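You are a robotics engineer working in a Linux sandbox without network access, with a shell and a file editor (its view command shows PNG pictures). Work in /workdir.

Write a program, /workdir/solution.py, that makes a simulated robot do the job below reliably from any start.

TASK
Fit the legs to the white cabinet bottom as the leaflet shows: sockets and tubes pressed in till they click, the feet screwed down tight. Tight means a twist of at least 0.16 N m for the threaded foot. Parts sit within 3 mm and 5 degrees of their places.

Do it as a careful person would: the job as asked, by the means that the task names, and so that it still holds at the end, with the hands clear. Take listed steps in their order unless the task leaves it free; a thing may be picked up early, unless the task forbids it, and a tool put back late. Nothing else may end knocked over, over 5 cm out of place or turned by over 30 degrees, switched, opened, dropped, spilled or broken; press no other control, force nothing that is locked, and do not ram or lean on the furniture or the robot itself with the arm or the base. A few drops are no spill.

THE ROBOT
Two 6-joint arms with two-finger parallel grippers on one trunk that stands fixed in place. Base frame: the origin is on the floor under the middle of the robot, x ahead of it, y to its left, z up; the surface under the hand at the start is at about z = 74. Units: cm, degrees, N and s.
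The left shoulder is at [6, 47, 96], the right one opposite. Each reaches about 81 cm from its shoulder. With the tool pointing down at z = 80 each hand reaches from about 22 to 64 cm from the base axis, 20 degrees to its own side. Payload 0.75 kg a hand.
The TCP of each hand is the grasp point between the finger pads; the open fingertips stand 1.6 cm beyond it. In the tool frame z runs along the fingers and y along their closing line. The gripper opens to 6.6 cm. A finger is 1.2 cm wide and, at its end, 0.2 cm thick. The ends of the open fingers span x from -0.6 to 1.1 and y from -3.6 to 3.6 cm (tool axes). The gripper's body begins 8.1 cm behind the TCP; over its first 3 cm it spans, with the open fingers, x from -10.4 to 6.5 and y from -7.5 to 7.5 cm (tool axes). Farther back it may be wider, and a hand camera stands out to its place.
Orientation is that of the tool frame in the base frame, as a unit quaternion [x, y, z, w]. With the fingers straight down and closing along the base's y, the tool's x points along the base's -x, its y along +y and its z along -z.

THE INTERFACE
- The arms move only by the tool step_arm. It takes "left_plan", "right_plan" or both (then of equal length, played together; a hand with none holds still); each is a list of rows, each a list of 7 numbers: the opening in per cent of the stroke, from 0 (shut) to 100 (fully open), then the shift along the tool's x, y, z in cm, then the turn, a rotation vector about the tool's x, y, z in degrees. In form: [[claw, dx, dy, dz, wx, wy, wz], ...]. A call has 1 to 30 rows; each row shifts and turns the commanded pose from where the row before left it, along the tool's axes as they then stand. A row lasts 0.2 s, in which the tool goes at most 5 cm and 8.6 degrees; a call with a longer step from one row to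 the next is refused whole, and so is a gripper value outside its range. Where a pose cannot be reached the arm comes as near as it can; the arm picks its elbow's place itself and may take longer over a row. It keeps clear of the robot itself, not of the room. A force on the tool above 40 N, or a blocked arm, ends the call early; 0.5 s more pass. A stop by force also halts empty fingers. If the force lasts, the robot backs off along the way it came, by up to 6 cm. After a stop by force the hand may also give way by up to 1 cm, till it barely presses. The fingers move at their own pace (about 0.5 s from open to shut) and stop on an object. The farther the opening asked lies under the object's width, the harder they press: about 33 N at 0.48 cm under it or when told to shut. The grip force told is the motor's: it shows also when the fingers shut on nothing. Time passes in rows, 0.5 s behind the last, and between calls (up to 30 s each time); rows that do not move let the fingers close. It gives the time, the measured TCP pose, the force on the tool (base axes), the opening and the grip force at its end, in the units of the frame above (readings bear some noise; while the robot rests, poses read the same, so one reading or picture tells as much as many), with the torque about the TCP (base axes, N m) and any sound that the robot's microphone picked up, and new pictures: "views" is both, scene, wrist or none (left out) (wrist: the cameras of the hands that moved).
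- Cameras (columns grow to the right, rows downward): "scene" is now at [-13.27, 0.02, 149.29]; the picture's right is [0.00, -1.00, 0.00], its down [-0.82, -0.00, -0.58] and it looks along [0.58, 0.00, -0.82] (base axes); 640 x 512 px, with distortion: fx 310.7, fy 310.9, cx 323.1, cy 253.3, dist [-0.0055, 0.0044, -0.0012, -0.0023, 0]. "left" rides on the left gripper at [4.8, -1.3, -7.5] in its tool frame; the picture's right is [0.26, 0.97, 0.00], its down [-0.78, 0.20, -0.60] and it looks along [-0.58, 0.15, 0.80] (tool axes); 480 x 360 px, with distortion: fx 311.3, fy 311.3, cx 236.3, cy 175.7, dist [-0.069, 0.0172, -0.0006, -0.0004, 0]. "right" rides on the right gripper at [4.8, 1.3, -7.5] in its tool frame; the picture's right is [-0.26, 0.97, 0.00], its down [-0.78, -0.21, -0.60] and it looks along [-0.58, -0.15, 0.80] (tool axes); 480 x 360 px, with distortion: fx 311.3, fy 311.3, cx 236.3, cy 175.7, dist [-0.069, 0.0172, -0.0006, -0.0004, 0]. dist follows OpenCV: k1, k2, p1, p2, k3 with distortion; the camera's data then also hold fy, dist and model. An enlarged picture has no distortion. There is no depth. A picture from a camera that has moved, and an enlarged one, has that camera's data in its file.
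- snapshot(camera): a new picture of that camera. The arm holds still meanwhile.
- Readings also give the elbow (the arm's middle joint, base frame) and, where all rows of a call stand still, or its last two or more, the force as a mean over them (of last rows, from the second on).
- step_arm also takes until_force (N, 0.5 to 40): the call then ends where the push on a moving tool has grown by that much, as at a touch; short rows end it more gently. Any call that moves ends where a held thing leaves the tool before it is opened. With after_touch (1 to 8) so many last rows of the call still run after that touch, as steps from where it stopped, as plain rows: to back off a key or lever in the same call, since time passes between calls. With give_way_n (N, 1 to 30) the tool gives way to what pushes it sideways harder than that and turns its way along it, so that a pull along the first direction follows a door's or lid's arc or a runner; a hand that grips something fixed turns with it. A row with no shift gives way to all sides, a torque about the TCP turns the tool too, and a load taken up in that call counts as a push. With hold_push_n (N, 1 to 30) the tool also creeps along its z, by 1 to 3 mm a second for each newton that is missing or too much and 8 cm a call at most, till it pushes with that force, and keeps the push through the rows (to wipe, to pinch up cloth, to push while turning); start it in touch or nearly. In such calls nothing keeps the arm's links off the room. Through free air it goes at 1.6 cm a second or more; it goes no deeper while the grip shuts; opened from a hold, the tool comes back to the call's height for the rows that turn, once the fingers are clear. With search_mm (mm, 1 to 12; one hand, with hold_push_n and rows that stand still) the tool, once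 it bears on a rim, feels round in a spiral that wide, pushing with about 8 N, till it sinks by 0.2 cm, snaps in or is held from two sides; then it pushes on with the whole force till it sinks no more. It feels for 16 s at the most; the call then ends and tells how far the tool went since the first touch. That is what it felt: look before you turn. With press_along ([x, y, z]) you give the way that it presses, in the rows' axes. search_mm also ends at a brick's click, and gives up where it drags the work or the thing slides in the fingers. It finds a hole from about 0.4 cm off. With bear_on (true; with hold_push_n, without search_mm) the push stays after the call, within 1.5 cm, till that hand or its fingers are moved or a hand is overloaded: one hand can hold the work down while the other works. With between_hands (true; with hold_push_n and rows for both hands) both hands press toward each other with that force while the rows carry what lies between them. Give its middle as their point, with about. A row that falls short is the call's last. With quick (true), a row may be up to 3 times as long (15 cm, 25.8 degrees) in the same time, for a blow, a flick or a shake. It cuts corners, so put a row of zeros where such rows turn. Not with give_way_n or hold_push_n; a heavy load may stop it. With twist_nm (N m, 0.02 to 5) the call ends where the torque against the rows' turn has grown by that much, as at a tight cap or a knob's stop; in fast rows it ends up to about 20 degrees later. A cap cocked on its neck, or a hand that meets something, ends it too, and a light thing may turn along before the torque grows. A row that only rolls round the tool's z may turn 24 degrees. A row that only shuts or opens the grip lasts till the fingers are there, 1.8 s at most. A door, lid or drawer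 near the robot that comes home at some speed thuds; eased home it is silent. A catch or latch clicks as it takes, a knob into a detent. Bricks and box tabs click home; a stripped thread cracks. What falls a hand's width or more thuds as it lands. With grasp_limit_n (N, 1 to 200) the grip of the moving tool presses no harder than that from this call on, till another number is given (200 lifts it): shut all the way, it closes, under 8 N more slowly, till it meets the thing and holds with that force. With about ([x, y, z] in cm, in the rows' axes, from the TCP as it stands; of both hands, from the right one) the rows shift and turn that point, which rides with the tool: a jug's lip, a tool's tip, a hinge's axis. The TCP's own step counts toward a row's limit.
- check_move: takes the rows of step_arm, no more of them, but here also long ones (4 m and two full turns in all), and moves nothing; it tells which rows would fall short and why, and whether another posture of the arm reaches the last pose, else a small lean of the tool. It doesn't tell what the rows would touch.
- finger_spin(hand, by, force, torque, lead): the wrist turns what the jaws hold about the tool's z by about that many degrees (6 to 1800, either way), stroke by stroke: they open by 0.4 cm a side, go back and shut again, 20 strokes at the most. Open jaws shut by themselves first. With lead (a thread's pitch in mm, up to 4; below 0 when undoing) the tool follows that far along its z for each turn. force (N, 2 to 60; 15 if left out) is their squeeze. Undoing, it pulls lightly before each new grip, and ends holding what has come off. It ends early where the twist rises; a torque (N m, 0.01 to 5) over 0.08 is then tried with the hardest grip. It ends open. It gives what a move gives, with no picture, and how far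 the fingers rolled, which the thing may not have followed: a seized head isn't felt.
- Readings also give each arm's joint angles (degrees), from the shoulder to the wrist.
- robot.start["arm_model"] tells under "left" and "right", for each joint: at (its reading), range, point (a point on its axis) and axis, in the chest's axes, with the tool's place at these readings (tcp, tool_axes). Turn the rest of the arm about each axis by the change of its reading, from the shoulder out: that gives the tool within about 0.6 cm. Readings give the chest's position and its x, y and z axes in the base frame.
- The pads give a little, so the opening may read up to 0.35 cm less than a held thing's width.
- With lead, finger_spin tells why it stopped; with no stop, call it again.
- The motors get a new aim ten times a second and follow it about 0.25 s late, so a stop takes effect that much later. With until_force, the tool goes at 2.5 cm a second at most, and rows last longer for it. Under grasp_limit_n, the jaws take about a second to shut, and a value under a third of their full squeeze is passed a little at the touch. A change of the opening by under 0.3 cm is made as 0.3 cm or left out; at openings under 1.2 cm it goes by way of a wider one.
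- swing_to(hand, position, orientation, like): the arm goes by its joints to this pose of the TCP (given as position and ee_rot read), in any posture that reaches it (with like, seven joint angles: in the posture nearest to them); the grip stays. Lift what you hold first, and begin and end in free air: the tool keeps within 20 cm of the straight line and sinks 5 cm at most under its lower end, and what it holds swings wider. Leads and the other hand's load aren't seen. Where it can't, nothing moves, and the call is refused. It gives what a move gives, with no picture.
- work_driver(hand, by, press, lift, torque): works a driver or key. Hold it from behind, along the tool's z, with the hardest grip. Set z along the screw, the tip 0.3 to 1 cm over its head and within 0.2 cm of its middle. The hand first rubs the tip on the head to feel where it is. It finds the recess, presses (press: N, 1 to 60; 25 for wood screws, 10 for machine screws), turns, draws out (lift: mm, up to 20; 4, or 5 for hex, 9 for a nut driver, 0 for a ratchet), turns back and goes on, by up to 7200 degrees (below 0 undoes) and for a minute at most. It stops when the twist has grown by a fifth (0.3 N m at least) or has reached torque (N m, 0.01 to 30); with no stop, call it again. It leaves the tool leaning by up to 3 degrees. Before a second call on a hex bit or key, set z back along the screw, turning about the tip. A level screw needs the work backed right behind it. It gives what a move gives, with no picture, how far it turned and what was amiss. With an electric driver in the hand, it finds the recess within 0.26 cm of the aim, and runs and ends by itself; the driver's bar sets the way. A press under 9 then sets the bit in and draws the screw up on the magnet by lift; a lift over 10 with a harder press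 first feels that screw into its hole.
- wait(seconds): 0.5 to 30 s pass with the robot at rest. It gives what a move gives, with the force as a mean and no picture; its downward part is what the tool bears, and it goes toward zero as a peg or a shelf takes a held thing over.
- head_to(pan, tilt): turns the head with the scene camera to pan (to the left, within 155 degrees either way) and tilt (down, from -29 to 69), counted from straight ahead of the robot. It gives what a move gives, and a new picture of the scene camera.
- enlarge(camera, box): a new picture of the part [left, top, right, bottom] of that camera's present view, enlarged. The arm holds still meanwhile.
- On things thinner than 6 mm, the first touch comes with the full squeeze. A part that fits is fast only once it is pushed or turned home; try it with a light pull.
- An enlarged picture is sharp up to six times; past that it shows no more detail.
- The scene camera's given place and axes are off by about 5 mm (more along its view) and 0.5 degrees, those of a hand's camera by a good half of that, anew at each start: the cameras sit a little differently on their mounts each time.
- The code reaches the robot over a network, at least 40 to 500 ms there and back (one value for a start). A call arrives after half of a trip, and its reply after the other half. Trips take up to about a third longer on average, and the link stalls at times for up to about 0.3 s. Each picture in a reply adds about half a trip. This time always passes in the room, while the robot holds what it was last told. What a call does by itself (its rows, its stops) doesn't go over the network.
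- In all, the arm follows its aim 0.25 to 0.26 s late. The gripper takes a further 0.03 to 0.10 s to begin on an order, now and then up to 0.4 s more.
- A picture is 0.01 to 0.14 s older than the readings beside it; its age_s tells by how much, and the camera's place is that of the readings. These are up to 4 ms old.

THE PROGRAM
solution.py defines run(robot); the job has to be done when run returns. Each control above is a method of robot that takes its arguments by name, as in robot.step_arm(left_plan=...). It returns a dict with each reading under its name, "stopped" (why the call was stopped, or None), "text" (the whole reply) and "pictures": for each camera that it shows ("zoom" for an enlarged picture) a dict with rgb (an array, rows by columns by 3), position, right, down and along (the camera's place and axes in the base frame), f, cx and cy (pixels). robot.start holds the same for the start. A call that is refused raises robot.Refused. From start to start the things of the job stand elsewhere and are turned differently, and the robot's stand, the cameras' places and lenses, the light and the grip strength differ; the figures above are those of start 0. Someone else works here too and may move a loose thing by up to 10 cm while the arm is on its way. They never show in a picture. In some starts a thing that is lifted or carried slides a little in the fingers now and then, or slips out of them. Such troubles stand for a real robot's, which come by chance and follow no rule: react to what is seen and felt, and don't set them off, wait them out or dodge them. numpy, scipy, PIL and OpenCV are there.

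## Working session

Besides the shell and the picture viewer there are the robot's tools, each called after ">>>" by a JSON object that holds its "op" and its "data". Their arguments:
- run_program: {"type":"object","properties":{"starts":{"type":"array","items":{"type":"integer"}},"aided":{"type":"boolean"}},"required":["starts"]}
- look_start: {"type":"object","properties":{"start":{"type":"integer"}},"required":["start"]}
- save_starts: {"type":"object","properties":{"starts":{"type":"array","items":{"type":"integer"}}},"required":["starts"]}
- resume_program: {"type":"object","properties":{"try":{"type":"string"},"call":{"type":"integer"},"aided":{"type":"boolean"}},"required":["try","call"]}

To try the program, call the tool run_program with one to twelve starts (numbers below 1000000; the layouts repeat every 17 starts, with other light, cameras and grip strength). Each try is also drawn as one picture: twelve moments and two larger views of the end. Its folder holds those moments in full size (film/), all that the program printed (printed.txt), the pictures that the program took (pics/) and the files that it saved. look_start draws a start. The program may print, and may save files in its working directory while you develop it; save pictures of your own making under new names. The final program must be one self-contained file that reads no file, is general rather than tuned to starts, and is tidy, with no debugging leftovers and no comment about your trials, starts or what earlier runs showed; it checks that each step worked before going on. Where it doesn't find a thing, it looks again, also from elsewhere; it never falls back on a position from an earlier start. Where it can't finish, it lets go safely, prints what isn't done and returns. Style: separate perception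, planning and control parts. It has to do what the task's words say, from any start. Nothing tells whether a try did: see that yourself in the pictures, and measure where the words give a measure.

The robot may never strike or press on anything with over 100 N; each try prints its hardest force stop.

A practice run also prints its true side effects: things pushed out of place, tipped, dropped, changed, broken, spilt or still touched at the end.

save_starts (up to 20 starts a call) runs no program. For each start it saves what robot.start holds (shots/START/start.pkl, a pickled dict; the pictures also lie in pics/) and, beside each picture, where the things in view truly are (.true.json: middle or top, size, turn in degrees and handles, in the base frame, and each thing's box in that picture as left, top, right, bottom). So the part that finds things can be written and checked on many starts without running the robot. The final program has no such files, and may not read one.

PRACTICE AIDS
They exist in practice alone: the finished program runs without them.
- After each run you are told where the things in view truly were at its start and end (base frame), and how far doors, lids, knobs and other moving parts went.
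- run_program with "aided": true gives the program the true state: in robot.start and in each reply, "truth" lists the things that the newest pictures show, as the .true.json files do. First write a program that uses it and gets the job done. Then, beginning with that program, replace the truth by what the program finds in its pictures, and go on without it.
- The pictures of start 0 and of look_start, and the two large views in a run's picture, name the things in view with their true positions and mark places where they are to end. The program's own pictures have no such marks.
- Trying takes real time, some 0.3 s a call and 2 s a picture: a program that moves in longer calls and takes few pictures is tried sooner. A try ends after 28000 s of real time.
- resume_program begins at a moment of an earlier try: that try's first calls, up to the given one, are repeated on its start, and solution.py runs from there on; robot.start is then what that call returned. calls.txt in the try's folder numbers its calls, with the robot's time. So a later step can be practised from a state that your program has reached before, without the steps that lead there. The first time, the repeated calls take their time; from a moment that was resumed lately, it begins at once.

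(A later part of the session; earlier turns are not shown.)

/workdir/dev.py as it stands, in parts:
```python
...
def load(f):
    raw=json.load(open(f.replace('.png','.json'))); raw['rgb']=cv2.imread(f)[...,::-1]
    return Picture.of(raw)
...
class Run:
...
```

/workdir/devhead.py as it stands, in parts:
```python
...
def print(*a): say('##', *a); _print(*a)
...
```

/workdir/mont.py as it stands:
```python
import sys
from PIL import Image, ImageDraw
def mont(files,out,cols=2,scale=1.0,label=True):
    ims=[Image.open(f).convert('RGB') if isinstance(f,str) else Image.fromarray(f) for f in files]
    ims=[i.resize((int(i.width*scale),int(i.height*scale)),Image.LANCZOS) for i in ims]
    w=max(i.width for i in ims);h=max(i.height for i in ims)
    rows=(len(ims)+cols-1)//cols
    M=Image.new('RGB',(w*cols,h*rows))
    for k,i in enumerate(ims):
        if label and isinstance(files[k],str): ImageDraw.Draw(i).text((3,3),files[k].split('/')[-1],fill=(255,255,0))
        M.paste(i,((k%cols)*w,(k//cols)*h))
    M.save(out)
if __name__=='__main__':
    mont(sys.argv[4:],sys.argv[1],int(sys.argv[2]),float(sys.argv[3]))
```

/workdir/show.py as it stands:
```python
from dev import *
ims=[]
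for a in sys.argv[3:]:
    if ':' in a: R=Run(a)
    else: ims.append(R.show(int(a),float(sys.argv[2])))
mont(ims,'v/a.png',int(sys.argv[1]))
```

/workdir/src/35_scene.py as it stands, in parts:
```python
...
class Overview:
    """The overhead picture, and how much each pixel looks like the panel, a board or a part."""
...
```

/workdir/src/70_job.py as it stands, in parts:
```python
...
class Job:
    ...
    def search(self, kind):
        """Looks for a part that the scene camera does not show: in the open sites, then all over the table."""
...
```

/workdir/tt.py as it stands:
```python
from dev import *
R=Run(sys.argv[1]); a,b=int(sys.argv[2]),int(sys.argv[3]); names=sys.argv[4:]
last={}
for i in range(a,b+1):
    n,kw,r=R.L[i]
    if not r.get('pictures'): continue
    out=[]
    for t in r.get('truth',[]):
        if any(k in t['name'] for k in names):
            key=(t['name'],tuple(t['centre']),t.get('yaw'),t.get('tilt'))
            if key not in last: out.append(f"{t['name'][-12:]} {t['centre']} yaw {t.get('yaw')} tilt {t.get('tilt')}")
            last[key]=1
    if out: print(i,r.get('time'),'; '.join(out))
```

>>> {"op": "run_program", "data": {"starts": [21,22,24,25,26,28,29,30], "aided": true}}

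```text
start 21: the program ran to its end; ended at 1720 s after 877 calls; force stops 1, the hardest at 40 N; side effects: none; picture: runs/024_start21/film.png
truly, at the start (base frame, cm): drilled cabinet bottom middle [45.9, -4.6, 74.9], turned -88.0 degrees; leg socket middle [40.8, 33.6, 77.4], turned -92.0 degrees; leg socket middle [52.6, 14.6, 75.8], turned -153.0 degrees; leg socket middle [32.3, 33.9, 77.4], turned -92.0 degrees; leg socket middle [36.6, 15.2, 75.8], turned -1.0 degrees; leg tube middle [62.9, 43.7, 75.9], turned -153.0 degrees; leg tube middle [51.1, -23.3, 75.9], turned 76.0 degrees; leg tube middle [50.3, 42.0, 75.8], turned 49.0 degrees; leg tube middle [41.1, -23.0, 75.9], turned 90.0 degrees; threaded foot middle [38.8, -49.7, 75.8], turned 147.0 degrees; threaded foot middle [42.4, -41.4, 76.6], turned -89.0 degrees; threaded foot middle [33.2, -23.4, 75.8], turned 155.0 degrees; threaded foot middle [49.8, -49.4, 75.8], turned -148.0 degrees; foot board middle [42.9, -36.3, 75.3], turned -89.0 degrees; socket board middle [41.1, 28.4, 75.3], turned -92.0 degrees
truly, at the end (base frame, cm): drilled cabinet bottom middle [43.9, -4.6, 74.9], turned -92.0 degrees; leg socket middle [36.4, 4.7, 76.6], turned 88.0 degrees; leg socket middle [35.7, -13.3, 76.6], turned 88.0 degrees; leg socket middle [52.0, 4.1, 76.6], turned -92.0 degrees; leg socket middle [51.3, -13.8, 76.6], turned 88.0 degrees; leg tube middle [52.0, 4.1, 80.3], turned -84.0 degrees; leg tube middle [35.7, -13.3, 80.3], turned -35.0 degrees; leg tube middle [36.4, 4.7, 80.3], turned 23.0 degrees; leg tube middle [51.3, -13.8, 80.3], turned -42.0 degrees; threaded foot middle [52.0, 4.1, 84.3], turned -110.0 degrees; threaded foot middle [36.4, 4.7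, 84.3], turned -37.0 degrees; threaded foot middle [35.7, -13.3, 84.3], turned -176.0 degrees; threaded foot middle [51.3, -13.8, 84.3], turned -50.0 degrees; foot board middle [42.9, -36.3, 75.3], turned -89.0 degrees; socket board middle [41.1, 28.5, 75.3], turned -92.0 degrees
socket 1 is fast
socket 2 is fast
socket 3 is fast
the socket did not go in
the socket is not in its place
the socket did not click
socket 4 is fast
tube 1 is fast
tube 2 is fast
tube 3 is fast
tube 4 is fast
foot 1 is fast
solution.py:1176: RuntimeWarning: Mean of empty slice.
  starts.sort(key=lambda x: -np.concatenate([s.support(np.array(x), 7.0) for s in sights]).mean())
  ret = ret.dtype.type(ret / rcount)
foot 2 is fast
foot 3 is fast
foot 4 is fast
all four legs are fitted
real 3271 sim 1719.7

start 22: the program ran to its end; ended at 2031 s after 1003 calls; force stops 0; side effects: none; picture: runs/024_start22/film.png
truly, at the start (base frame, cm): drilled cabinet bottom middle [56.0, 0.0, 74.9], turned -90.0 degrees; leg socket middle [56.1, 45.7, 75.8], turned -49.0 degrees; leg socket middle [60.4, 17.9, 75.8], turned -2.0 degrees; leg socket middle [45.7, 45.6, 75.8], turned 124.0 degrees; leg socket middle [41.1, 19.3, 75.8], turned 122.0 degrees; leg tube middle [64.1, 44.7, 75.8], turned 166.0 degrees; leg tube middle [54.3, -17.9, 75.8], turned -179.0 degrees; leg tube middle [64.5, 26.5, 78.9], turned -90.0 degrees; leg tube middle [63.7, -34.6, 78.9], turned -90.0 degrees; threaded foot middle [61.2, -43.0, 75.8], turned 2.0 degrees; threaded foot middle [45.1, -42.9, 75.5], turned -18.0 degrees; threaded foot middle [46.2, -25.0, 76.6], turned -90.0 degrees; threaded foot middle [53.2, -44.4, 75.5], turned 85.0 degrees; foot board middle [55.2, -30.1, 75.3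], turned -90.0 degrees; socket board middle [56.0, 31.0, 75.3], turned -90.0 degrees
truly, at the end (base frame, cm): drilled cabinet bottom middle [56.8, -3.5, 74.9], turned -91.0 degrees; leg socket middle [64.7, 5.4, 76.6], turned -91.0 degrees; leg socket middle [48.9, -12.4, 76.6], turned -91.0 degrees; leg socket middle [49.1, 5.6, 76.6], turned 89.0 degrees; leg socket middle [64.5, -12.6, 76.6], turned -90.0 degrees; leg tube middle [49.1, 5.6, 80.3], turned -146.0 degrees; leg tube middle [48.9, -12.4, 80.3], turned -63.0 degrees; leg tube middle [64.7, 5.4, 80.3], turned -110.0 degrees; leg tube middle [64.5, -12.6, 80.3], turned -52.0 degrees; threaded foot middle [49.1, 5.6, 84.3], turned 88.0 degrees; threaded foot middle [64.5, -12.6, 84.3], turned -138.0 degrees; threaded foot middle [48.9, -12.4, 84.3], turned -112.0 degrees; threaded foot middle [64.7, 5.4, 84.3], turned -163.0 degrees
socket 1 is fast
socket 2 is fast
socket 3 is fast
socket 4 is fast
tube 1 is fast
tube 2 is fast
tube 3 is fast
tube 4 is fast
the panel is not where it was seen
foot 1 is fast
the panel is not where it was seen
foot 2 is fast
the foot cannot be put in as it is held
foot 3 is fast
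foot 4 is fast
all four legs are fitted
real 3850 sim 2030.2

start 24: the program ran to its end; ended at 825 s after 408 calls; force stops 0; side effects: none; picture: runs/024_start24/film.png
truly, at the start (base frame, cm): drilled cabinet bottom middle [46.0, -10.0, 74.9], turned -90.0 degrees; leg socket middle [51.0, 35.3, 75.8], turned 153.0 degrees; leg socket middle [45.5, 15.9, 77.4], turned -90.0 degrees; leg socket middle [36.5, 34.7, 75.8], turned -23.0 degrees; leg socket middle [34.3, 7.3, 76.0], turned 12.0 degrees; leg tube middle [47.7, 8.0, 75.8], turned 170.0 degrees; leg tube middle [49.8, -28.3, 75.8], turned -166.0 degrees; leg tube middle [54.5, 16.5, 78.9], turned -90.0 degrees; leg tube middle [48.0, -53.6, 75.8], turned -2.0 degrees; threaded foot middle [36.0, -54.7, 75.5], turned -144.0 degrees; threaded foot middle [59.6, -28.2, 75.8], turned -120.0 degrees; threaded foot middle [37.0, -35.9, 76.6], turned -90.0 degrees; threaded foot middle [61.9, -49.6, 75.8], turned 9.0 degrees; foot board middle [46.0, -41.0, 75.3], turned -90.0 degrees; socket board middle [46.0, 21.0, 75.3], turned -90.0 degrees
truly, at the end (base frame, cm): drilled cabinet bottom middle [38.4, -12.5, 74.9], turned -90.0 degrees; leg socket middle [46.3, -3.5, 76.6], turned 90.0 degrees; leg socket middle [30.7, -3.4, 76.6], turned -91.0 degrees; leg socket middle [46.1, -21.5, 76.6], turned -90.0 degrees; leg socket middle [30.5, -21.4, 76.6], turned -91.0 degrees; leg tube middle [30.7, -3.4, 80.3], turned -26.0 degrees; leg tube middle [49.8, -28.9, 75.8], turned -92.0 degrees; leg tube middle [46.3, -3.5, 80.3], turned -86.0 degrees; leg tube middle [46.1, -21.5, 80.3], turned -40.0 degrees; threaded foot middle [36.0, -54.7, 75.5], turned -144.0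 degrees; threaded foot middle [59.6, -28.2, 75.8], turned -120.0 degrees; threaded foot middle [37.0, -35.9, 76.6], turned -90.0 degrees; threaded foot middle [61.9, -49.6, 75.8], turned 9.0 degrees; foot board middle [46.0, -41.0, 75.3], turned -90.0 degrees
socket 1 is fast
socket 2 is fast
socket 3 is fast
socket 4 is fast
tube 1 is fast
tube 2 is fast
tube 3 is fast
no tube can be brought to its place
no tube can be brought to its place
no tube can be brought to its place
no tube can be brought to its place
no tube can be brought to its place
no tube can be brought to its place
no tube can be brought to its place
no tube can be brought to its place
no tube can be brought to its place
no tube can be brought to its place
no tube can be brought to its place
too many setbacks
real 1652 sim 733.6

start 25: the program ran to its end; ended at 1676 s after 817 calls; force stops 0; side effects: none; picture: runs/024_start25/film.png
truly, at the start (base frame, cm): drilled cabinet bottom middle [46.0, 0.0, 74.9], turned -90.0 degrees; leg socket middle [58.5, 45.7, 75.8], turned 153.0 degrees; leg socket middle [45.0, 27.3, 77.4], turned -92.0 degrees; leg socket middle [36.9, 37.8, 77.4], turned -92.0 degrees; leg socket middle [36.5, 27.6, 77.4], turned -92.0 degrees; leg tube middle [50.0, 44.4, 75.8], turned -86.0 degrees; leg tube middle [31.3, -43.2, 75.8], turned 135.0 degrees; leg tube middle [52.8, 17.4, 75.8], turned -17.0 degrees; leg tube middle [54.5, -35.5, 78.9], turned -90.0 degrees; threaded foot middle [59.2, -17.8, 75.8], turned 165.0 degrees; threaded foot middle [56.8, -45.0, 75.5], turned -55.0 degrees; threaded foot middle [38.4, -19.2, 75.9], turned -115.0 degrees; threaded foot middle [37.0, -36.1, 76.6], turned -90.0 degrees; foot board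 middle [46.0, -31.0, 75.3], turned -90.0 degrees; socket board middle [45.7, 32.4, 75.3], turned -92.0 degrees
truly, at the end (base frame, cm): drilled cabinet bottom middle [44.3, -0.1, 74.9], turned -87.0 degrees; leg socket middle [36.9, -9.5, 76.6], turned 93.0 degrees; leg socket middle [51.6, 9.3, 76.6], turned -87.0 degrees; leg socket middle [52.5, -8.7, 76.6], turned 93.0 degrees; leg socket middle [36.0, 8.5, 76.6], turned -87.0 degrees; leg tube middle [36.9, -9.5, 80.3], turned 108.0 degrees; leg tube middle [51.6, 9.3, 80.3], turned -87.0 degrees; leg tube middle [36.0, 8.5, 80.3], turned -150.0 degrees; leg tube middle [52.5, -8.7, 80.3], turned 23.0 degrees; threaded foot middle [36.0, 8.5, 84.3], turned 135.0 degrees; threaded foot middle [52.5, -8.7, 84.3], turned -21.0 degrees; threaded foot middle [51.6, 9.3, 84.3], turned -130.0 degrees; threaded foot middle [36.9, -9.5, 84.3], turned -57.0 degrees; socket board middle [45.7, 32.4, 75.3], turned -92.0 degrees; foot board middle [46.0, -31.0, 75.3], turned -90.0 degrees
socket 1 is fast
socket 2 is fast
socket 3 is fast
socket 4 is fast
tube 1 is fast
tube 2 is fast
tube 3 is fast
tube 4 is fast
foot 1 is fast
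foot 2 is fast
foot 3 is fast
foot 4 is fast
all four legs are fitted
real 3194 sim 1675.4

start 26: the program ran to its end; ended at 1586 s after 773 calls; force stops 0; side effects: none; picture: runs/024_start26/film.png
truly, at the start (base frame, cm): drilled cabinet bottom middle [46.0, -10.0, 74.9], turned -90.0 degrees; leg socket middle [34.9, 34.9, 76.0], turned 178.0 degrees; leg socket middle [45.5, 15.9, 77.4], turned -90.0 degrees; leg socket middle [46.0, 35.0, 75.8], turned 79.0 degrees; leg socket middle [33.8, 11.6, 77.4], turned -44.0 degrees; leg tube middle [54.5, 25.5, 78.9], turned -90.0 degrees; leg tube middle [54.5, -36.5, 78.9], turned -90.0 degrees; leg tube middle [56.1, 8.1, 75.8], turned -17.0 degrees; leg tube middle [51.4, -54.0, 75.8], turned -2.0 degrees; threaded foot middle [53.3, -27.6, 75.8], turned -168.0 degrees; threaded foot middle [34.1, -54.1, 75.8], turned -103.0 degrees; threaded foot middle [40.3, -53.2, 75.8], turned -166.0 degrees; threaded foot middle [38.1, -28.4, 75.8], turned 72.0 degrees; foot board middle [46.0, -41.0, 75.3], turned -90.0 degrees; socket board middle [46.0, 21.0, 75.3], turned -90.0 degrees
truly, at the end (base frame, cm): drilled cabinet bottom middle [43.9, -9.3, 74.9], turned -85.0 degrees; leg socket middle [52.5, -17.5, 76.6], turned -85.0 degrees; leg socket middle [50.8, 0.4, 76.6], turned -85.0 degrees; leg socket middle [36.9, -18.9, 76.6], turned 96.0 degrees; leg socket middle [35.3, -1.0, 76.6], turned -85.0 degrees; leg tube middle [50.8, 0.4, 80.3], turned -115.0 degrees; leg tube middle [52.5, -17.5, 80.3], turned -60.0 degrees; leg tube middle [36.9, -18.9, 80.3], turned -28.0 degrees; leg tube middle [35.3, -1.0, 80.3], turned -31.0 degrees; threaded foot middle [35.3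, -1.0, 84.3], turned 150.0 degrees; threaded foot middle [52.5, -17.5, 84.3], turned 5.0 degrees; threaded foot middle [36.9, -18.9, 84.3], turned -1.0 degrees; threaded foot middle [50.8, 0.4, 84.3], turned 44.0 degrees; foot board middle [46.0, -40.9, 75.3], turned -90.0 degrees
socket 1 is fast
socket 2 is fast
socket 3 is fast
socket 4 is fast
tube 1 is fast
tube 2 is fast
tube 3 is fast
tube 4 is fast
foot 1 is fast
foot 2 is fast
solution.py:1176: RuntimeWarning: Mean of empty slice.
  starts.sort(key=lambda x: -np.concatenate([s.support(np.array(x), 7.0) for s in sights]).mean())
  ret = ret.dtype.type(ret / rcount)
foot 3 is fast
foot 4 is fast
all four legs are fitted
real 3084 sim 1585.2

start 28: the program ran to its end; ended at 1694 s after 834 calls; force stops 0; side effects: none; picture: runs/024_start28/film.png
truly, at the start (base frame, cm): drilled cabinet bottom middle [46.0, 0.0, 74.9], turned -90.0 degrees; leg socket middle [43.9, 37.2, 77.4], turned -88.0 degrees; leg socket middle [44.2, 17.5, 75.8], turned 90.0 degrees; leg socket middle [50.5, 46.1, 75.8], turned 3.0 degrees; leg socket middle [31.6, 19.0, 75.8], turned -11.0 degrees; leg tube middle [52.9, 36.8, 78.9], turned -88.0 degrees; leg tube middle [48.2, -43.9, 75.8], turned 178.0 degrees; leg tube middle [53.1, 27.8, 78.9], turned -88.0 degrees; leg tube middle [58.4, -43.5, 75.8], turned 170.0 degrees; threaded foot middle [52.3, -18.3, 75.8], turned -40.0 degrees; threaded foot middle [45.5, -36.1, 76.6], turned -90.0 degrees; threaded foot middle [41.6, -18.2, 75.8], turned 16.0 degrees; threaded foot middle [35.6, -43.8, 75.5], turned -150.0 degrees; foot board middle [46.0, -31.0, 75.3], turned -90.0 degrees; socket board middle [44.5, 32.1, 75.3], turned -88.0 degrees
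truly, at the end (base frame, cm): drilled cabinet bottom middle [44.5, 1.4, 74.9], turned -88.0 degrees; leg socket middle [36.4, 10.1, 76.6], turned -88.0 degrees; leg socket middle [37.1, -7.9, 76.6], turned -88.0 degrees; leg socket middle [52.0, 10.7, 76.6], turned -88.0 degrees; leg socket middle [52.7, -7.3, 76.6], turned -88.0 degrees; leg tube middle [52.0, 10.7, 80.3], turned -121.0 degrees; leg tube middle [37.1, -7.9, 80.3], turned 101.0 degrees; leg tube middle [52.7, -7.3, 80.3], turned -27.0 degrees; leg tube middle [36.4, 10.1, 80.3], turned -129.0 degrees; threaded foot middle [52.0, 10.7, 84.3], turned -66.0 degrees; threaded foot middle [36.4, 10.1, 84.3], turned 22.0 degrees; threaded foot middle [37.1, -7.9, 84.3], turned 102.0 degrees; threaded foot middle [52.7, -7.3, 84.3], turned -38.0 degrees; socket board middle [44.4, 32.4, 75.3], turned -89.0 degrees; foot board middle [46.0, -31.0, 75.3], turned -90.0 degrees
socket 1 is fast
socket 2 is fast
socket 3 is fast
socket 4 is fast
tube 1 is fast
tube 2 is fast
the tube slipped out of the right hand
tube 3 is fast
tube 4 is fast
the foot is not where it was seen
foot 1 is fast
foot 2 is fast
foot 3 is fast
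foot 4 is fast
all four legs are fitted
real 3337 sim 1693.4

start 29: the program ran to its end; ended at 1023 s after 479 calls; force stops 0; side effects: none; picture: runs/024_start29/film.png
truly, at the start (base frame, cm): drilled cabinet bottom middle [50.0, -10.1, 74.9], turned -91.0 degrees; leg socket middle [61.2, 34.4, 76.6], turned -78.0 degrees; leg socket middle [60.8, 8.0, 75.8], turned 180.0 degrees; leg socket middle [49.7, 35.0, 75.8], turned -169.0 degrees; leg socket middle [35.6, 25.4, 75.8], turned 89.0 degrees; leg tube middle [50.9, 7.9, 75.8], turned -6.0 degrees; leg tube middle [57.9, -55.3, 75.8], turned -177.0 degrees; leg tube middle [59.5, 16.5, 78.9], turned -90.0 degrees; leg tube middle [64.4, -52.9, 75.8], turned -155.0 degrees; threaded foot middle [50.5, -35.9, 76.6], turned -90.0 degrees; threaded foot middle [67.0, -44.8, 75.8], turned -97.0 degrees; threaded foot middle [44.1, -54.6, 75.5], turned -97.0 degrees; threaded foot middle [51.9, -28.0, 75.8], turned -106.0 degrees; foot board middle [51.0, -41.0, 75.3], turned -90.0 degrees; socket board middle [51.0, 21.0, 75.3], turned -90.0 degrees
truly, at the end (base frame, cm): drilled cabinet bottom middle [41.4, -9.1, 74.9], turned -84.0 degrees; leg socket middle [32.7, -1.0, 76.6], turned -84.0 degrees; leg socket middle [34.6, -18.9, 76.6], turned 96.0 degrees; leg socket middle [50.1, -17.2, 76.6], turned -84.0 degrees; leg socket middle [48.2, 0.7, 76.6], turned -84.0 degrees; leg tube middle [50.8, 8.4, 75.8], turned 85.0 degrees; leg tube middle [32.7, -1.0, 80.3], turned 160.0 degrees; leg tube middle [48.2, 0.7, 80.3], turned -106.0 degrees; leg tube middle [50.1, -17.2, 80.3], turned 115.0 degrees; threaded foot middle [50.5, -35.9, 76.6], turned -90.0 degrees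; threaded foot middle [67.0, -44.8, 75.8], turned -97.0 degrees; threaded foot middle [44.1, -54.6, 75.5], turned -97.0 degrees; threaded foot middle [51.9, -28.0, 75.8], turned -106.0 degrees; socket board middle [50.9, 21.2, 75.3], turned -91.0 degrees; leaflet middle [78.3, 0.1, 87.3], turned -88.0 degrees; foot board middle [51.0, -41.0, 75.3], turned -90.0 degrees
socket 1 is fast
socket 2 is fast
socket 3 is fast
socket 4 is fast
tube 1 is fast
tube 2 is fast
tube 3 is fast
the left hand did not get hold of the tube
no grasp was found for the tube
no grasp was found for the tube
no grasp was found for the tube
no grasp was found for the tube
no tube can be brought to its place
no grasp was found for the tube
no grasp was found for the tube
no grasp was found for the tube
no tube can be brought to its place
no grasp was found for the tube
too many setbacks
real 1883 sim 1022.5

start 30: the program ran to its end; ended at 858 s after 539 calls; force stops 1, the hardest at 40 N; side effects: none; picture: runs/024_start30/film.png
truly, at the start (base frame, cm): drilled cabinet bottom middle [45.4, 11.1, 74.9], turned -91.0 degrees; leg socket middle [37.5, 56.3, 75.8], turned -145.0 degrees; leg socket middle [49.4, 28.0, 77.0], turned 131.0 degrees; leg socket middle [33.6, 28.5, 76.0], turned -163.0 degrees; leg socket middle [36.9, 37.2, 77.4], turned -91.0 degrees; leg tube middle [54.5, 46.5, 78.9], turned -91.0 degrees; leg tube middle [52.6, -15.6, 78.9], turned -86.0 degrees; leg tube middle [59.4, 30.1, 75.8], turned -146.0 degrees; leg tube middle [53.3, -24.5, 78.9], turned -86.0 degrees; threaded foot middle [40.5, -34.3, 75.5], turned 147.0 degrees; threaded foot middle [44.4, -25.8, 76.6], turned -86.0 degrees; threaded foot middle [35.1,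 -16.3, 76.6], turned -86.0 degrees; threaded foot middle [46.2, -8.6, 75.8], turned 164.0 degrees; foot board middle [44.5, -20.7, 75.3], turned -86.0 degrees; socket board middle [45.9, 42.1, 75.3], turned -91.0 degrees
truly, at the end (base frame, cm): drilled cabinet bottom middle [35.5, 10.8, 74.9], turned -88.0 degrees; leg socket middle [43.0, 20.1, 76.6], turned 92.0 degrees; leg socket middle [43.6, 2.1, 76.6], turned -88.0 degrees; leg socket middle [28.0, 1.5, 76.6], turned 92.0 degrees; leg socket middle [27.4, 19.5, 76.6], turned -88.0 degrees; leg tube middle [43.6, 2.1, 80.3], turned -163.0 degrees; leg tube middle [43.0, 20.1, 80.3], turned -84.0 degrees; leg tube middle [27.4, 19.5, 80.3], turned -137.0 degrees; leg tube middle [28.0, 1.5, 80.3], turned -53.0 degrees; threaded foot middle [40.5, -34.3, 75.5], turned 147.0 degrees; threaded foot middle [44.4, -25.8, 76.6], turned -86.0 degrees; threaded foot middle [35.1, -16.3, 76.6], turned -86.0 degrees; threaded foot middle [43.6, 2.1, 84.3], turned 148.0 degrees; socket board middle [46.0, 42.1, 75.3], turned -91.0 degrees
socket 1 is fast
socket 2 is fast
socket 3 is fast
socket 4 is fast
tube 1 is fast
tube 2 is fast
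tube 3 is fast
tube 4 is fast
the panel is not where it was seen
the panel is not where it was seen
a pose is out of the left arm's reach
a pose is out of the left arm's reach
a pose is out of the left arm's reach
a pose is out of the left arm's reach
a pose is out of the left arm's reach
a pose is out of the left arm's reach
a pose is out of the left arm's reach
a pose is out of the left arm's reach
a pose is out of the left arm's reach
too many setbacks
real 1760 sim 848.7
```

```bash
cd /workdir && cat > ov.py <<'E'
from dev import *
ims=[]
for a in sys.argv[1:]:
    if ':' in a: R=Run(a); continue
    n=int(a); k=max(i for i in range(n+1) if R.L[i][0]=='enlarge')
    O=Overview([load(list(R.L[i][2]['pictures'].values())[0]['file']) for i in (k-2,k-1,k)])
    ims.append(O.picture.rgb.clip(0,255).astype(np.uint8)[50:600,100:1300])
cv2.imwrite('v/a.png',np.vstack(ims)[...,::-1])
E
python3 ov.py 24:24 400 24:29 470; grep -E "tube at|part |pick cost|roll|straddle|##|at grasp" runs/024_start24/dev.txt | tail -32 | head -14 | cut -c1-150;  echo; grep -E "tube at|part |pick cost|roll|straddle|##|at grasp" runs/024_start29/dev.txt | awk '$1>385' | head -30 | cut -c1-150; echo; awk '$1>=470' runs/024_start30/dev.txt | cut -c1-160 | head -40
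```

```text
 328    648    part 0.60 at [ 47.83 -54.13  75.85] tilt 92 off [0.11 0.12 0.01]
 328    648    pick cost 22.0 lean 35 roll [-0. -0.  0.] opening 4.2
 330    652    at grasp [-0.04  0.08 -0.13  0.04  0.08 -0.  ] F [17.9 -5.4 -5.7]
 347    681 tube at [ 36.22 -11.89  79.81] tilt 0 to (-9.0, -7.8) by right cost 0.0
 349    696    part 0.56 at [ 36.19 -11.87  79.68] tilt 2 off [-0.02  0.02 -0.13]
 349    696    pick cost 0.1 lean 2 roll [0. 0. 0.] opening 5.2
 351    700    at grasp [ 0.13 -0.01  0.15 -0.   -0.09 -0.31] F [0.8 1.8 3. ]
 369    723 ## tube 3 is fast
 378    734 tube at [ 49.33 -28.63  75.91] tilt 93 to (-9.0, 7.8) by left cost inf
 378    734 ## no tube can be brought to its place
 381    734 tube at [ 49.33 -28.63  75.92] tilt 93 to (-9.0, 7.8) by left cost inf
 381    734 ## no tube can be brought to its place
 384    734 tube at [ 49.33 -28.63  75.92] tilt 93 to (-9.0, 7.8) by left cost inf
 384    734 ## no tube can be brought to its place

 398    779 ## tube 3 is fast
 407    791 tube at [51.14  8.26 75.91] tilt 89 to (-9.0, 7.8) by left cost 60.4
 410    809    part 0.66 at [51.31  8.24 75.87] tilt 93 off [ 0.17 -0.02 -0.04]
 410    809    pick cost 60.5 lean 14 roll [-0.  0. -0.] opening 4.2
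 413    814    at grasp [ 0.02 -0.32  0.9  -1.15 -1.55 -0.44] F [ 17.2 -15.2   0.8]
 415    817 ## the left hand did not get hold of the tube
 420    824 tube at [51.08  8.32 75.92] tilt 89 to (-9.0, 7.8) by left cost 40.4
 422    838    part 0.60 at [51.31  8.33 75.84] tilt 94 off [ 0.23  0.01 -0.08]
 422    838    pick cost inf lean 94 roll [-0.  0. -0.] opening 5.2
 422    838 ## no grasp was found for the tube
 427    846 tube at [51.22  8.33 75.89] tilt 93 to (-9.0, 7.8) by left cost 65.9
 429    859    part 0.68 at [51.28  8.32 75.8 ] tilt 92 off [ 0.06 -0.01 -0.09]
 429    859    pick cost inf lean 92 roll [-0.  0. -0.] opening 5.2
 429    859 ## no grasp was found for the tube
 434    866 tube at [51.08  8.32 75.92] tilt 89 to (-9.0, 7.8) by left cost 45.9
 436    883    part 0.67 at [51.32  8.36 75.77] tilt 93 off [ 0.24  0.04 -0.15]
 436    883    pick cost inf lean 93 roll [-0.  0. -0.] opening 5.2
 436    883 ## no grasp was found for the tube
 441    892 tube at [51.08  8.32 75.92] tilt 89 to (-9.0, 7.8) by left cost 51.7
 443    907    part 0.59 at [51.29  8.34 75.84] tilt 94 off [ 0.21  0.01 -0.09]
 443    907    pick cost inf lean 94 roll [-0.  0. -0.] opening 5.2
 443    907 ## no grasp was found for the tube
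 448    915 tube at [51.22  8.33 75.88] tilt 92 to (-9.0, 7.8) by left cost inf
 448    915 ## no tube can be brought to its place
 451    915 tube at [51.08  8.32 75.92] tilt 89 to (-9.0, 7.8) by left cost 53.1
 453    941    part 0.65 at [51.31  8.34 75.79] tilt 93 off [ 0.23  0.02 -0.13]
 453    941    pick cost inf lean 93 roll [-0.  0. -0.] opening 5.2
 453    941 ## no grasp was found for the tube
 459    950 tube at [51.07  8.32 75.92] tilt 89 to (-9.0, 7.8) by left cost 59.8
 461    966    part 0.57 at [51.3   8.33 75.81] tilt 93 off [ 0.23  0.01 -0.11]

 472    785    turn 0 miss [-0.15  0.03 -0.55  0.3   0.35  0.36] torque [-0.15 -0.42  0.11] F [-15.   15.4  -4.5]
 473    786    turn 20 miss [-0.09  0.02 -0.49  0.22  0.29  1.31] torque [-0.15 -0.27  0.25] F [-15.5  16.7  -3.6]
 473    786    stroke 120 total 1080
 476    792    panel 0.69 moved [-0.19 -0.11 -0.    0.01 -0.   -0.46]
 476    792    height 0.71 miss [ 0.01 -0.   -0.02] tilt 0.3 upright True
 479    796    tighten gone 1.77 torque [0.99 0.28 0.3 ] F [ 17.3 -18.5   4. ] moved [-0.15 -0.01  0.01]
 480    798    tighten gone 1.75 torque [1.04 0.2  0.37] F [ 16.1 -18.3   3.9] moved [-0.17 -0.01  0.  ]
 481    799    tighten gone 1.60 torque [1.05 0.26 0.33] F [ 15.7 -17.3   4.5] moved [-0.16 -0.02 -0.02]
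 482    800    tighten gone 1.67 torque [1.05 0.24 0.33] F [ 15.7 -17.5   3.1] moved [-0.25 -0.03  0.03]
 483    801    stroke 0 total 1120
 486    804    panel 0.49 moved [-0.64 -0.09 -0.07  0.09  0.59 -1.66]
 486    804 ## the panel is not where it was seen
 492    812    slab 1.82 moved [-0.46  0.14 -0.02 -0.09  0.06 -1.86]
 494    820    panel 0.72 moved [ 0.01  0.05 -0.    0.   -0.01 -0.16]
 494    820    height 0.68 miss [-0.02  0.03  0.04] tilt 0.7 upright True
 497    826    ! None stopped in row 3 (left hand): the torque grew by the amount asked; the commanded pose is now the measured one
 497    826    turn 0 miss [ 0.09  0.23  0.49 -0.55  0.3  94.18] torque [-0.16 -0.12 -0.27] F [-11.9  18.6  -0.5]
 497    826    stroke 5 total 40
 501    830    panel 0.67 moved [ 0.05  0.09  0.01 -0.   -0.    0.28]
 501    830    height 0.63 miss [ 0.    0.01 -0.03] tilt 0.5 upright True
 504    835    tighten gone 1.16 torque [ 0.41 -0.07  0.45] F [ 12.2 -13.3   2.5] moved [-0.18 -0.1  -0.01]
 505    836    tighten gone 0.78 torque [ 0.25 -0.05  0.42] F [ 1.8 -0.7 -4.1] moved [-0.22 -0.09  0.01]
 506    837    stroke 0 total 80
 509    840    panel 0.48 moved [-0.65 -0.13 -0.    0.26 -0.21 -1.86]
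 509    840 ## the panel is not where it was seen
 515    849    slab 1.83 moved [-0.4   0.1  -0.01 -0.    0.01 -1.73]
 515    849 ## a pose is out of the left arm's reach
 518    849    slab 1.86 moved [-0. -0.  0.  0.  0.  0.]
 518    849 ## a pose is out of the left arm's reach
 521    849    slab 1.86 moved [-0.  0.  0.  0.  0. -0.]
 521    849 ## a pose is out of the left arm's reach
 524    849    slab 1.86 moved [ 0. -0.  0.  0.  0. -0.]
 524    849 ## a pose is out of the left arm's reach
 527    849    slab 1.86 moved [ 0. -0.  0.  0.  0.  0.]
 527    849 ## a pose is out of the left arm's reach
 530    849    slab 1.86 moved [-0. -0.  0.  0.  0. -0.]
 530    849 ## a pose is out of the left arm's reach
 533    849    slab 1.86 moved [ 0. -0.  0.  0.  0. -0.]
 533    849 ## a pose is out of the left arm's reach
 536    849    slab 1.86 moved [-0. -0.  0.  0.  0. -0.]
```

View /workdir/v/a.png

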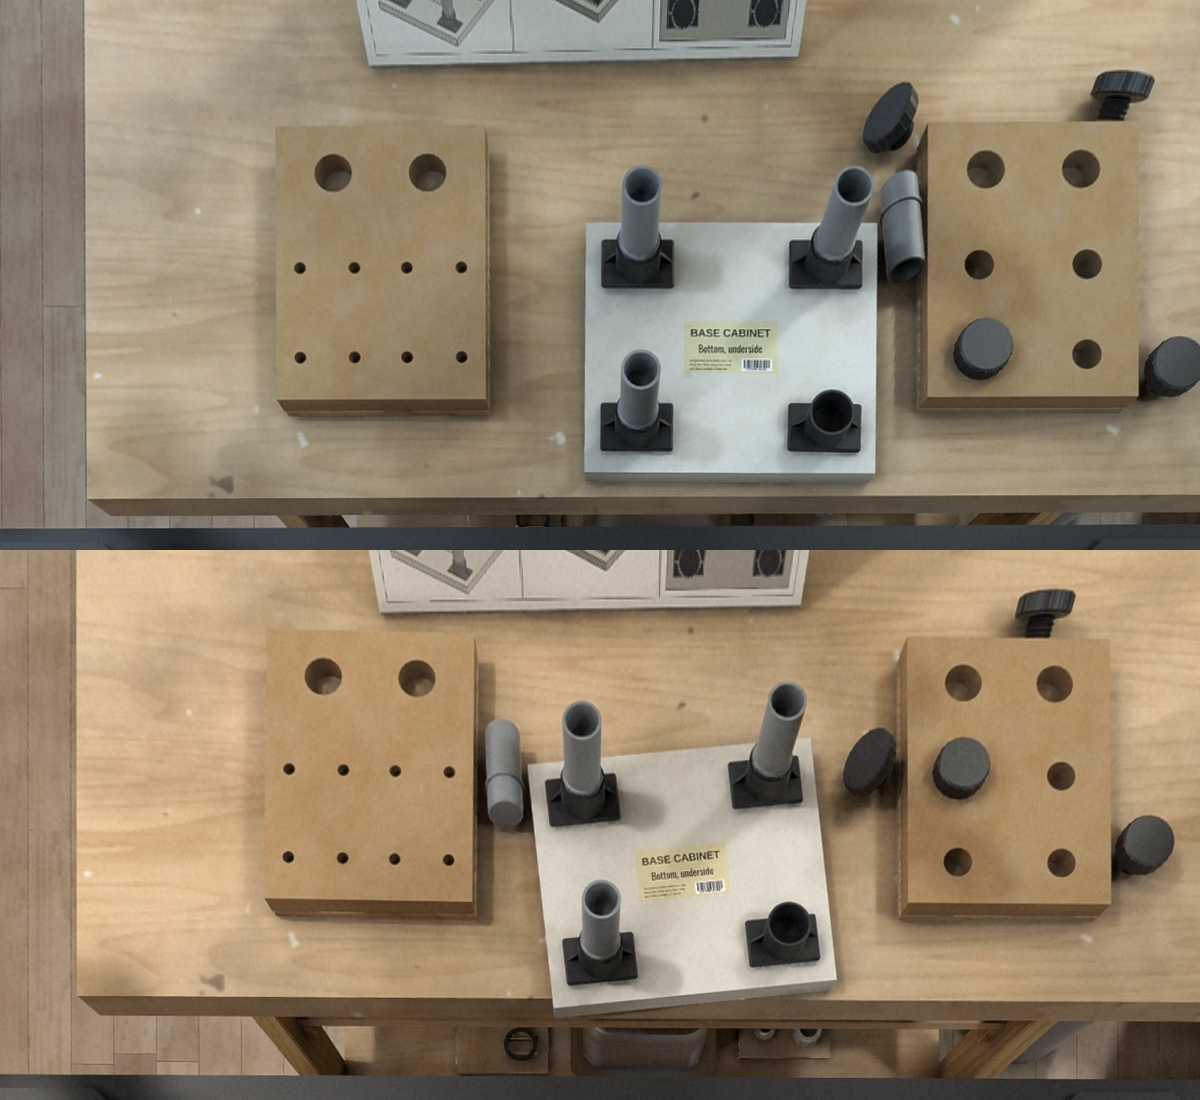

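```bash
cd /workdir && cat > t4.py <<'E'
import re,glob,numpy as np
free=[];
for f in sorted(glob.glob('runs/02[34]_*/dev.txt')):
    h=None; seq=[]; out=[]
    for l in open(f):
        m=re.search(r'height \S+ miss \[(.*?)\]',l)
        if m: h=float(m[1].split()[2])
        m=re.search(r'turn (\d+) miss .* torque \[(.*?)\]',l)
        if m and h>0.45: free.append(float(m[2].split()[2]))
        m=re.search(r'tighten gone (\S+) torque \[(.*?)\]',l)
        if m: seq.append(f"{float(m[1]):.1f}/{float(m[2].split()[2]):.2f}")
        elif seq: out.append(' '.join(seq)); seq=[]
        if 'foot' in l and 'is fast' in l: out.append('|')
    print(f[5:16],' ; '.join(out))
print(np.percentile(free,[0,5,50,95,99,100]),len(free))
E
python3 t4.py; python3 show.py 3 1 24:30 476 486 509
```

```text
023_start23 
023_start27 1.9/-0.03 1.8/-0.01 1.7/0.03 1.4/0.01 ; 1.3/0.21 1.4/0.20 1.4/0.06 1.6/0.23 ; 0.8/0.66 ; | ; 0.7/0.55 ; | ; 0.4/0.74 ; | ; 1.5/0.35 1.5/0.35 1.4/0.35 1.4/0.38 ; 1.5/0.35 1.4/0.35 1.5/0.39 0.5/0.58 ; |
023_start31 1.0/0.44 0.9/0.39 1.0/0.43 0.5/0.46 ; | ; 1.2/0.28 1.1/0.41 0.1/0.56 ; | ; 0.3/0.81 ; | ; 0.3/0.76 ; |
023_start32 2.1/0.10 1.7/0.03 1.8/0.05 1.3/0.14 ; 1.1/0.42 0.9/0.53 0.8/0.55 0.6/0.52 ; |
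024_start21 1.2/0.37 1.6/0.33 1.3/0.40 0.4/0.66 ; | ; 0.4/0.68 ; | ; 0.4/0.74 ; | ; 0.3/0.89 ; |
024_start22 2.3/0.05 2.4/0.08 2.8/0.03 2.9/0.02 ; 1.3/0.37 1.1/0.36 1.1/0.34 0.6/0.51 ; | ; 1.8/0.02 2.1/0.03 2.1/0.06 2.1/0.03 ; 1.5/0.18 1.4/0.25 1.4/0.29 1.2/0.32 ; 1.9/0.21 1.6/0.27 1.2/0.49 0.8/0.71 ; 0.7/0.56 ; | ; 0.3/0.81 ; | ; 0.2/0.70 ; |
024_start24 
024_start25 0.3/0.77 ; | ; 0.4/0.69 ; | ; 0.4/0.86 ; | ; 0.3/0.88 ; |
024_start26 1.2/0.43 0.1/0.79 ; | ; 1.6/0.39 1.6/0.38 1.5/0.38 1.5/0.40 ; 1.5/0.38 1.4/0.44 1.5/0.40 0.7/0.58 ; | ; 0.3/0.70 ; | ; 0.4/0.95 ; |
024_start28 1.6/0.39 1.5/0.32 1.6/0.37 1.2/0.44 ; 0.3/0.85 ; | ; 0.3/0.69 ; | ; 0.3/0.87 ; | ; 0.3/0.79 ; |
024_start29 
024_start30 1.8/0.30 1.8/0.37 1.6/0.33 1.7/0.33 ; 1.2/0.45 0.8/0.42
[-0.06  0.01  0.06  0.13  0.15  0.16] 345
```

View /workdir/v/a.png

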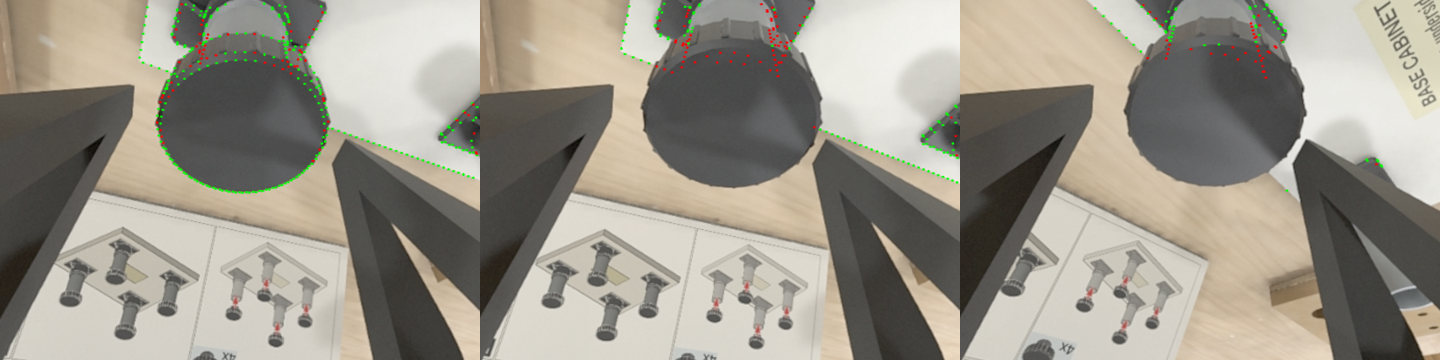

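```bash
cd /workdir && grep -E "slide|slab|##" runs/024_start24/dev.txt | cut -c1-130 | head -24; python3 tt.py 24:24 0 380 bottom | cut -c1-100; grep -E "slide" -A2 runs/024_start2[125689]/dev.txt | grep -E "slide|panel|slab" | cut -c10-150
```

```text
  31     80    slab 1.78 moved [-0.  0.  0.  0.  0. -0.]
  55    142    slab 1.78 moved [-0. -0.  0.  0.  0.  0.]
  81    192 ## socket 1 is fast
  82    195    slide [ 0.19  0.03 -0.19 -0.25 -0.1  -1.1 ] F [ 9.4  7.6 -7.2]
  92    208    slab 1.80 moved [ 0.   -0.05  0.02  0.06 -0.06  0.01]
 116    254 ## socket 2 is fast
 126    270    slab 1.80 moved [-0.    0.    0.02 -0.08 -0.02 -0.01]
 150    310 ## socket 3 is fast
 159    323    slab 1.79 moved [ 0.01 -0.    0.03 -0.11  0.12  0.09]
 180    365    slab 1.69 moved [-0. -0.  0.  0.  0. -0.]
 211    418 ## socket 4 is fast
 220    430    slab 1.77 moved [ 0.04 -0.03  0.01 -0.01  0.07 -0.07]
 242    472 ## tube 1 is fast
 251    485    slab 1.75 moved [ 0.01 -0.    0.02 -0.07  0.02 -0.05]
 284    550    slab 1.76 moved [-0.    0.    0.    0.    0.    0.01]
 306    595 ## tube 2 is fast
 315    608    slab 1.76 moved [ 0.02 -0.    0.01 -0.02  0.04 -0.02]
 347    681    slab 1.71 moved [-0.    0.    0.    0.    0.    0.01]
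 369    723 ## tube 3 is fast
 378    734    slab 1.76 moved [ 0.06 -0.01 -0.02 -0.03  0.03 -0.07]
 378    734 ## no tube can be brought to its place
 381    734    slab 1.75 moved [ 0.  0.  0.  0.  0. -0.]
 381    734 ## no tube can be brought to its place
 384    734    slab 1.75 moved [-0.   -0.    0.    0.    0.   -0.01]
0 0.0 binet bottom [46.0, -10.0, 74.9] yaw -90.0 tilt 0
87 201.8 binet bottom [38.7, -12.7, 74.9] yaw -92.0 tilt 0
120 260.3 binet bottom [38.4, -12.4, 74.9] yaw -91.0 tilt 0
146 305.6 binet bottom [38.4, -12.5, 74.9] yaw -91.0 tilt 0
246 477.9 binet bottom [38.4, -12.4, 74.9] yaw -90.0 tilt 0
373 728.5 binet bottom [38.4, -12.5, 74.9] yaw -90.0 tilt 0
start21/dev.txt:  84    188    slide [ 0.36  0.44 -0.32  0.5  -0.44  0.91] F [  9.6 -11.6  -5.5]
start21/dev.txt-  89    196    panel 0.86 moved [-0.01 -0.21 -0.03  0.02  0.04  7.17]
start21/dev.txt: 765   1500    slide [-0.46  0.31 -0.   -0.23  0.4   1.68] F [-11.6  -9.1   0.5]
start21/dev.txt: 766   1501    slide [-0.12  0.32  0.    0.02  0.24  1.12] F [-11.3  -4.4   3.6]
start21/dev.txt- 775   1514    slab 1.70 moved [-0.03  0.05 -0.04 -0.1   0.12  0.49]
start22/dev.txt:  84    184    slide [ 0.44  0.46 -0.45  0.15 -0.12  1.34] F [12.1 -9.  -7.2]
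start22/dev.txt:  85    186    slide [-0.25 -0.14 -0.11  0.4   0.24  0.39] F [-2.1  4.5 -8.3]
start22/dev.txt-  90    192    panel 0.83 moved [ 0.13  0.14  0.01  0.09 -0.05  2.78]
start22/dev.txt: 603   1170    slide [ 0.39 -0.6   0.01 -0.36  0.22 -1.47] F [ -9.6 -15.4   1.3]
start22/dev.txt: 604   1172    slide [ 0.33 -0.03  0.01 -0.26  0.16 -1.13] F [ -5.9 -15.3   2.2]
start22/dev.txt- 613   1184    slab 1.74 moved [ 0.03 -0.03 -0.02 -0.04 -0.03 -0.47]
start22/dev.txt: 917   1836    slide [-0.6   0.56 -0.01  0.13  0.41  2.42] F [-17.7  -9.3   1.6]
start22/dev.txt: 918   1838    slide [-0.1   0.28  0.    0.11  0.34  1.31] F [-16.7  -6.9   2. ]
start22/dev.txt- 927   1850    slab 1.63 moved [-0.06  0.13  0.02 -0.01 -0.04  0.78]
start25/dev.txt:  80    182    slide [ 0.4   0.3  -0.23  0.18 -0.19  1.23] F [ 7.9 -7.9 -5.9]
start25/dev.txt-  85    189    panel 0.83 moved [-0.02 -0.11  0.04 -0.03 -0.02  7.84]
start25/dev.txt: 712   1441    slide [-0.44 -0.28 -0.01  0.1   0.17 -1.09] F [-12.7   9.5   4.2]
start25/dev.txt- 722   1456    slab 1.74 moved [ 0.04 -0.02 -0.03  0.07  0.05 -0.18]
start26/dev.txt:  79    180    slide [ 0.31  0.26 -0.29  0.29 -0.3   0.76] F [  7.8 -13.4  -7.7]
start26/dev.txt-  84    186    panel 0.82 moved [-0.07 -0.17  0.04  0.13  0.02  4.79]
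start26/dev.txt: 684   1388    slide [-0.48  0.56 -0.02  0.26  0.27  1.66] F [-12.1  -3.7   0.8]
start26/dev.txt: 685   1388    slide [0.09 0.05 0.01 0.09 0.16 1.08] F [-8.2 -1.6 -3. ]
start26/dev.txt- 694   1399    slab 1.70 moved [-0.76  0.67  0.01 -0.07 -0.07  4.65]
start28/dev.txt:  83    199    slide [ 0.15  0.1  -0.2   0.06 -0.28 -0.16] F [  7.1 -11.9  -9.1]
start28/dev.txt-  88    206    panel 0.81 moved [-0.05 -0.04 -0.06 -0.1  -0.19  4.36]
start28/dev.txt: 740   1489    slide [-0.75  0.28 -0.01 -0.13  0.39  2.08] F [-12.6  -9.4   0.7]
start28/dev.txt: 741   1490    slide [ 0.08  0.13 -0.01 -0.25  0.53  0.59] F [-11.9  -7.2   2.5]
start28/dev.txt- 750   1502    slab 1.65 moved [-0.26  0.3  -0.01 -0.    0.05  1.92]
start29/dev.txt:  80    190    slide [ 0.51  0.46 -0.4   0.49  0.09  1.28] F [ 10.4 -15.   -6.4]
start29/dev.txt:  81    191    slide [-0.4  -0.09 -0.37  0.2   0.44  0.4 ] F [ 2.4 -1.4 -8. ]
start29/dev.txt-  86    198    panel 0.81 moved [ 0.16 -0.05 -0.02 -0.02  0.12  7.04]
```

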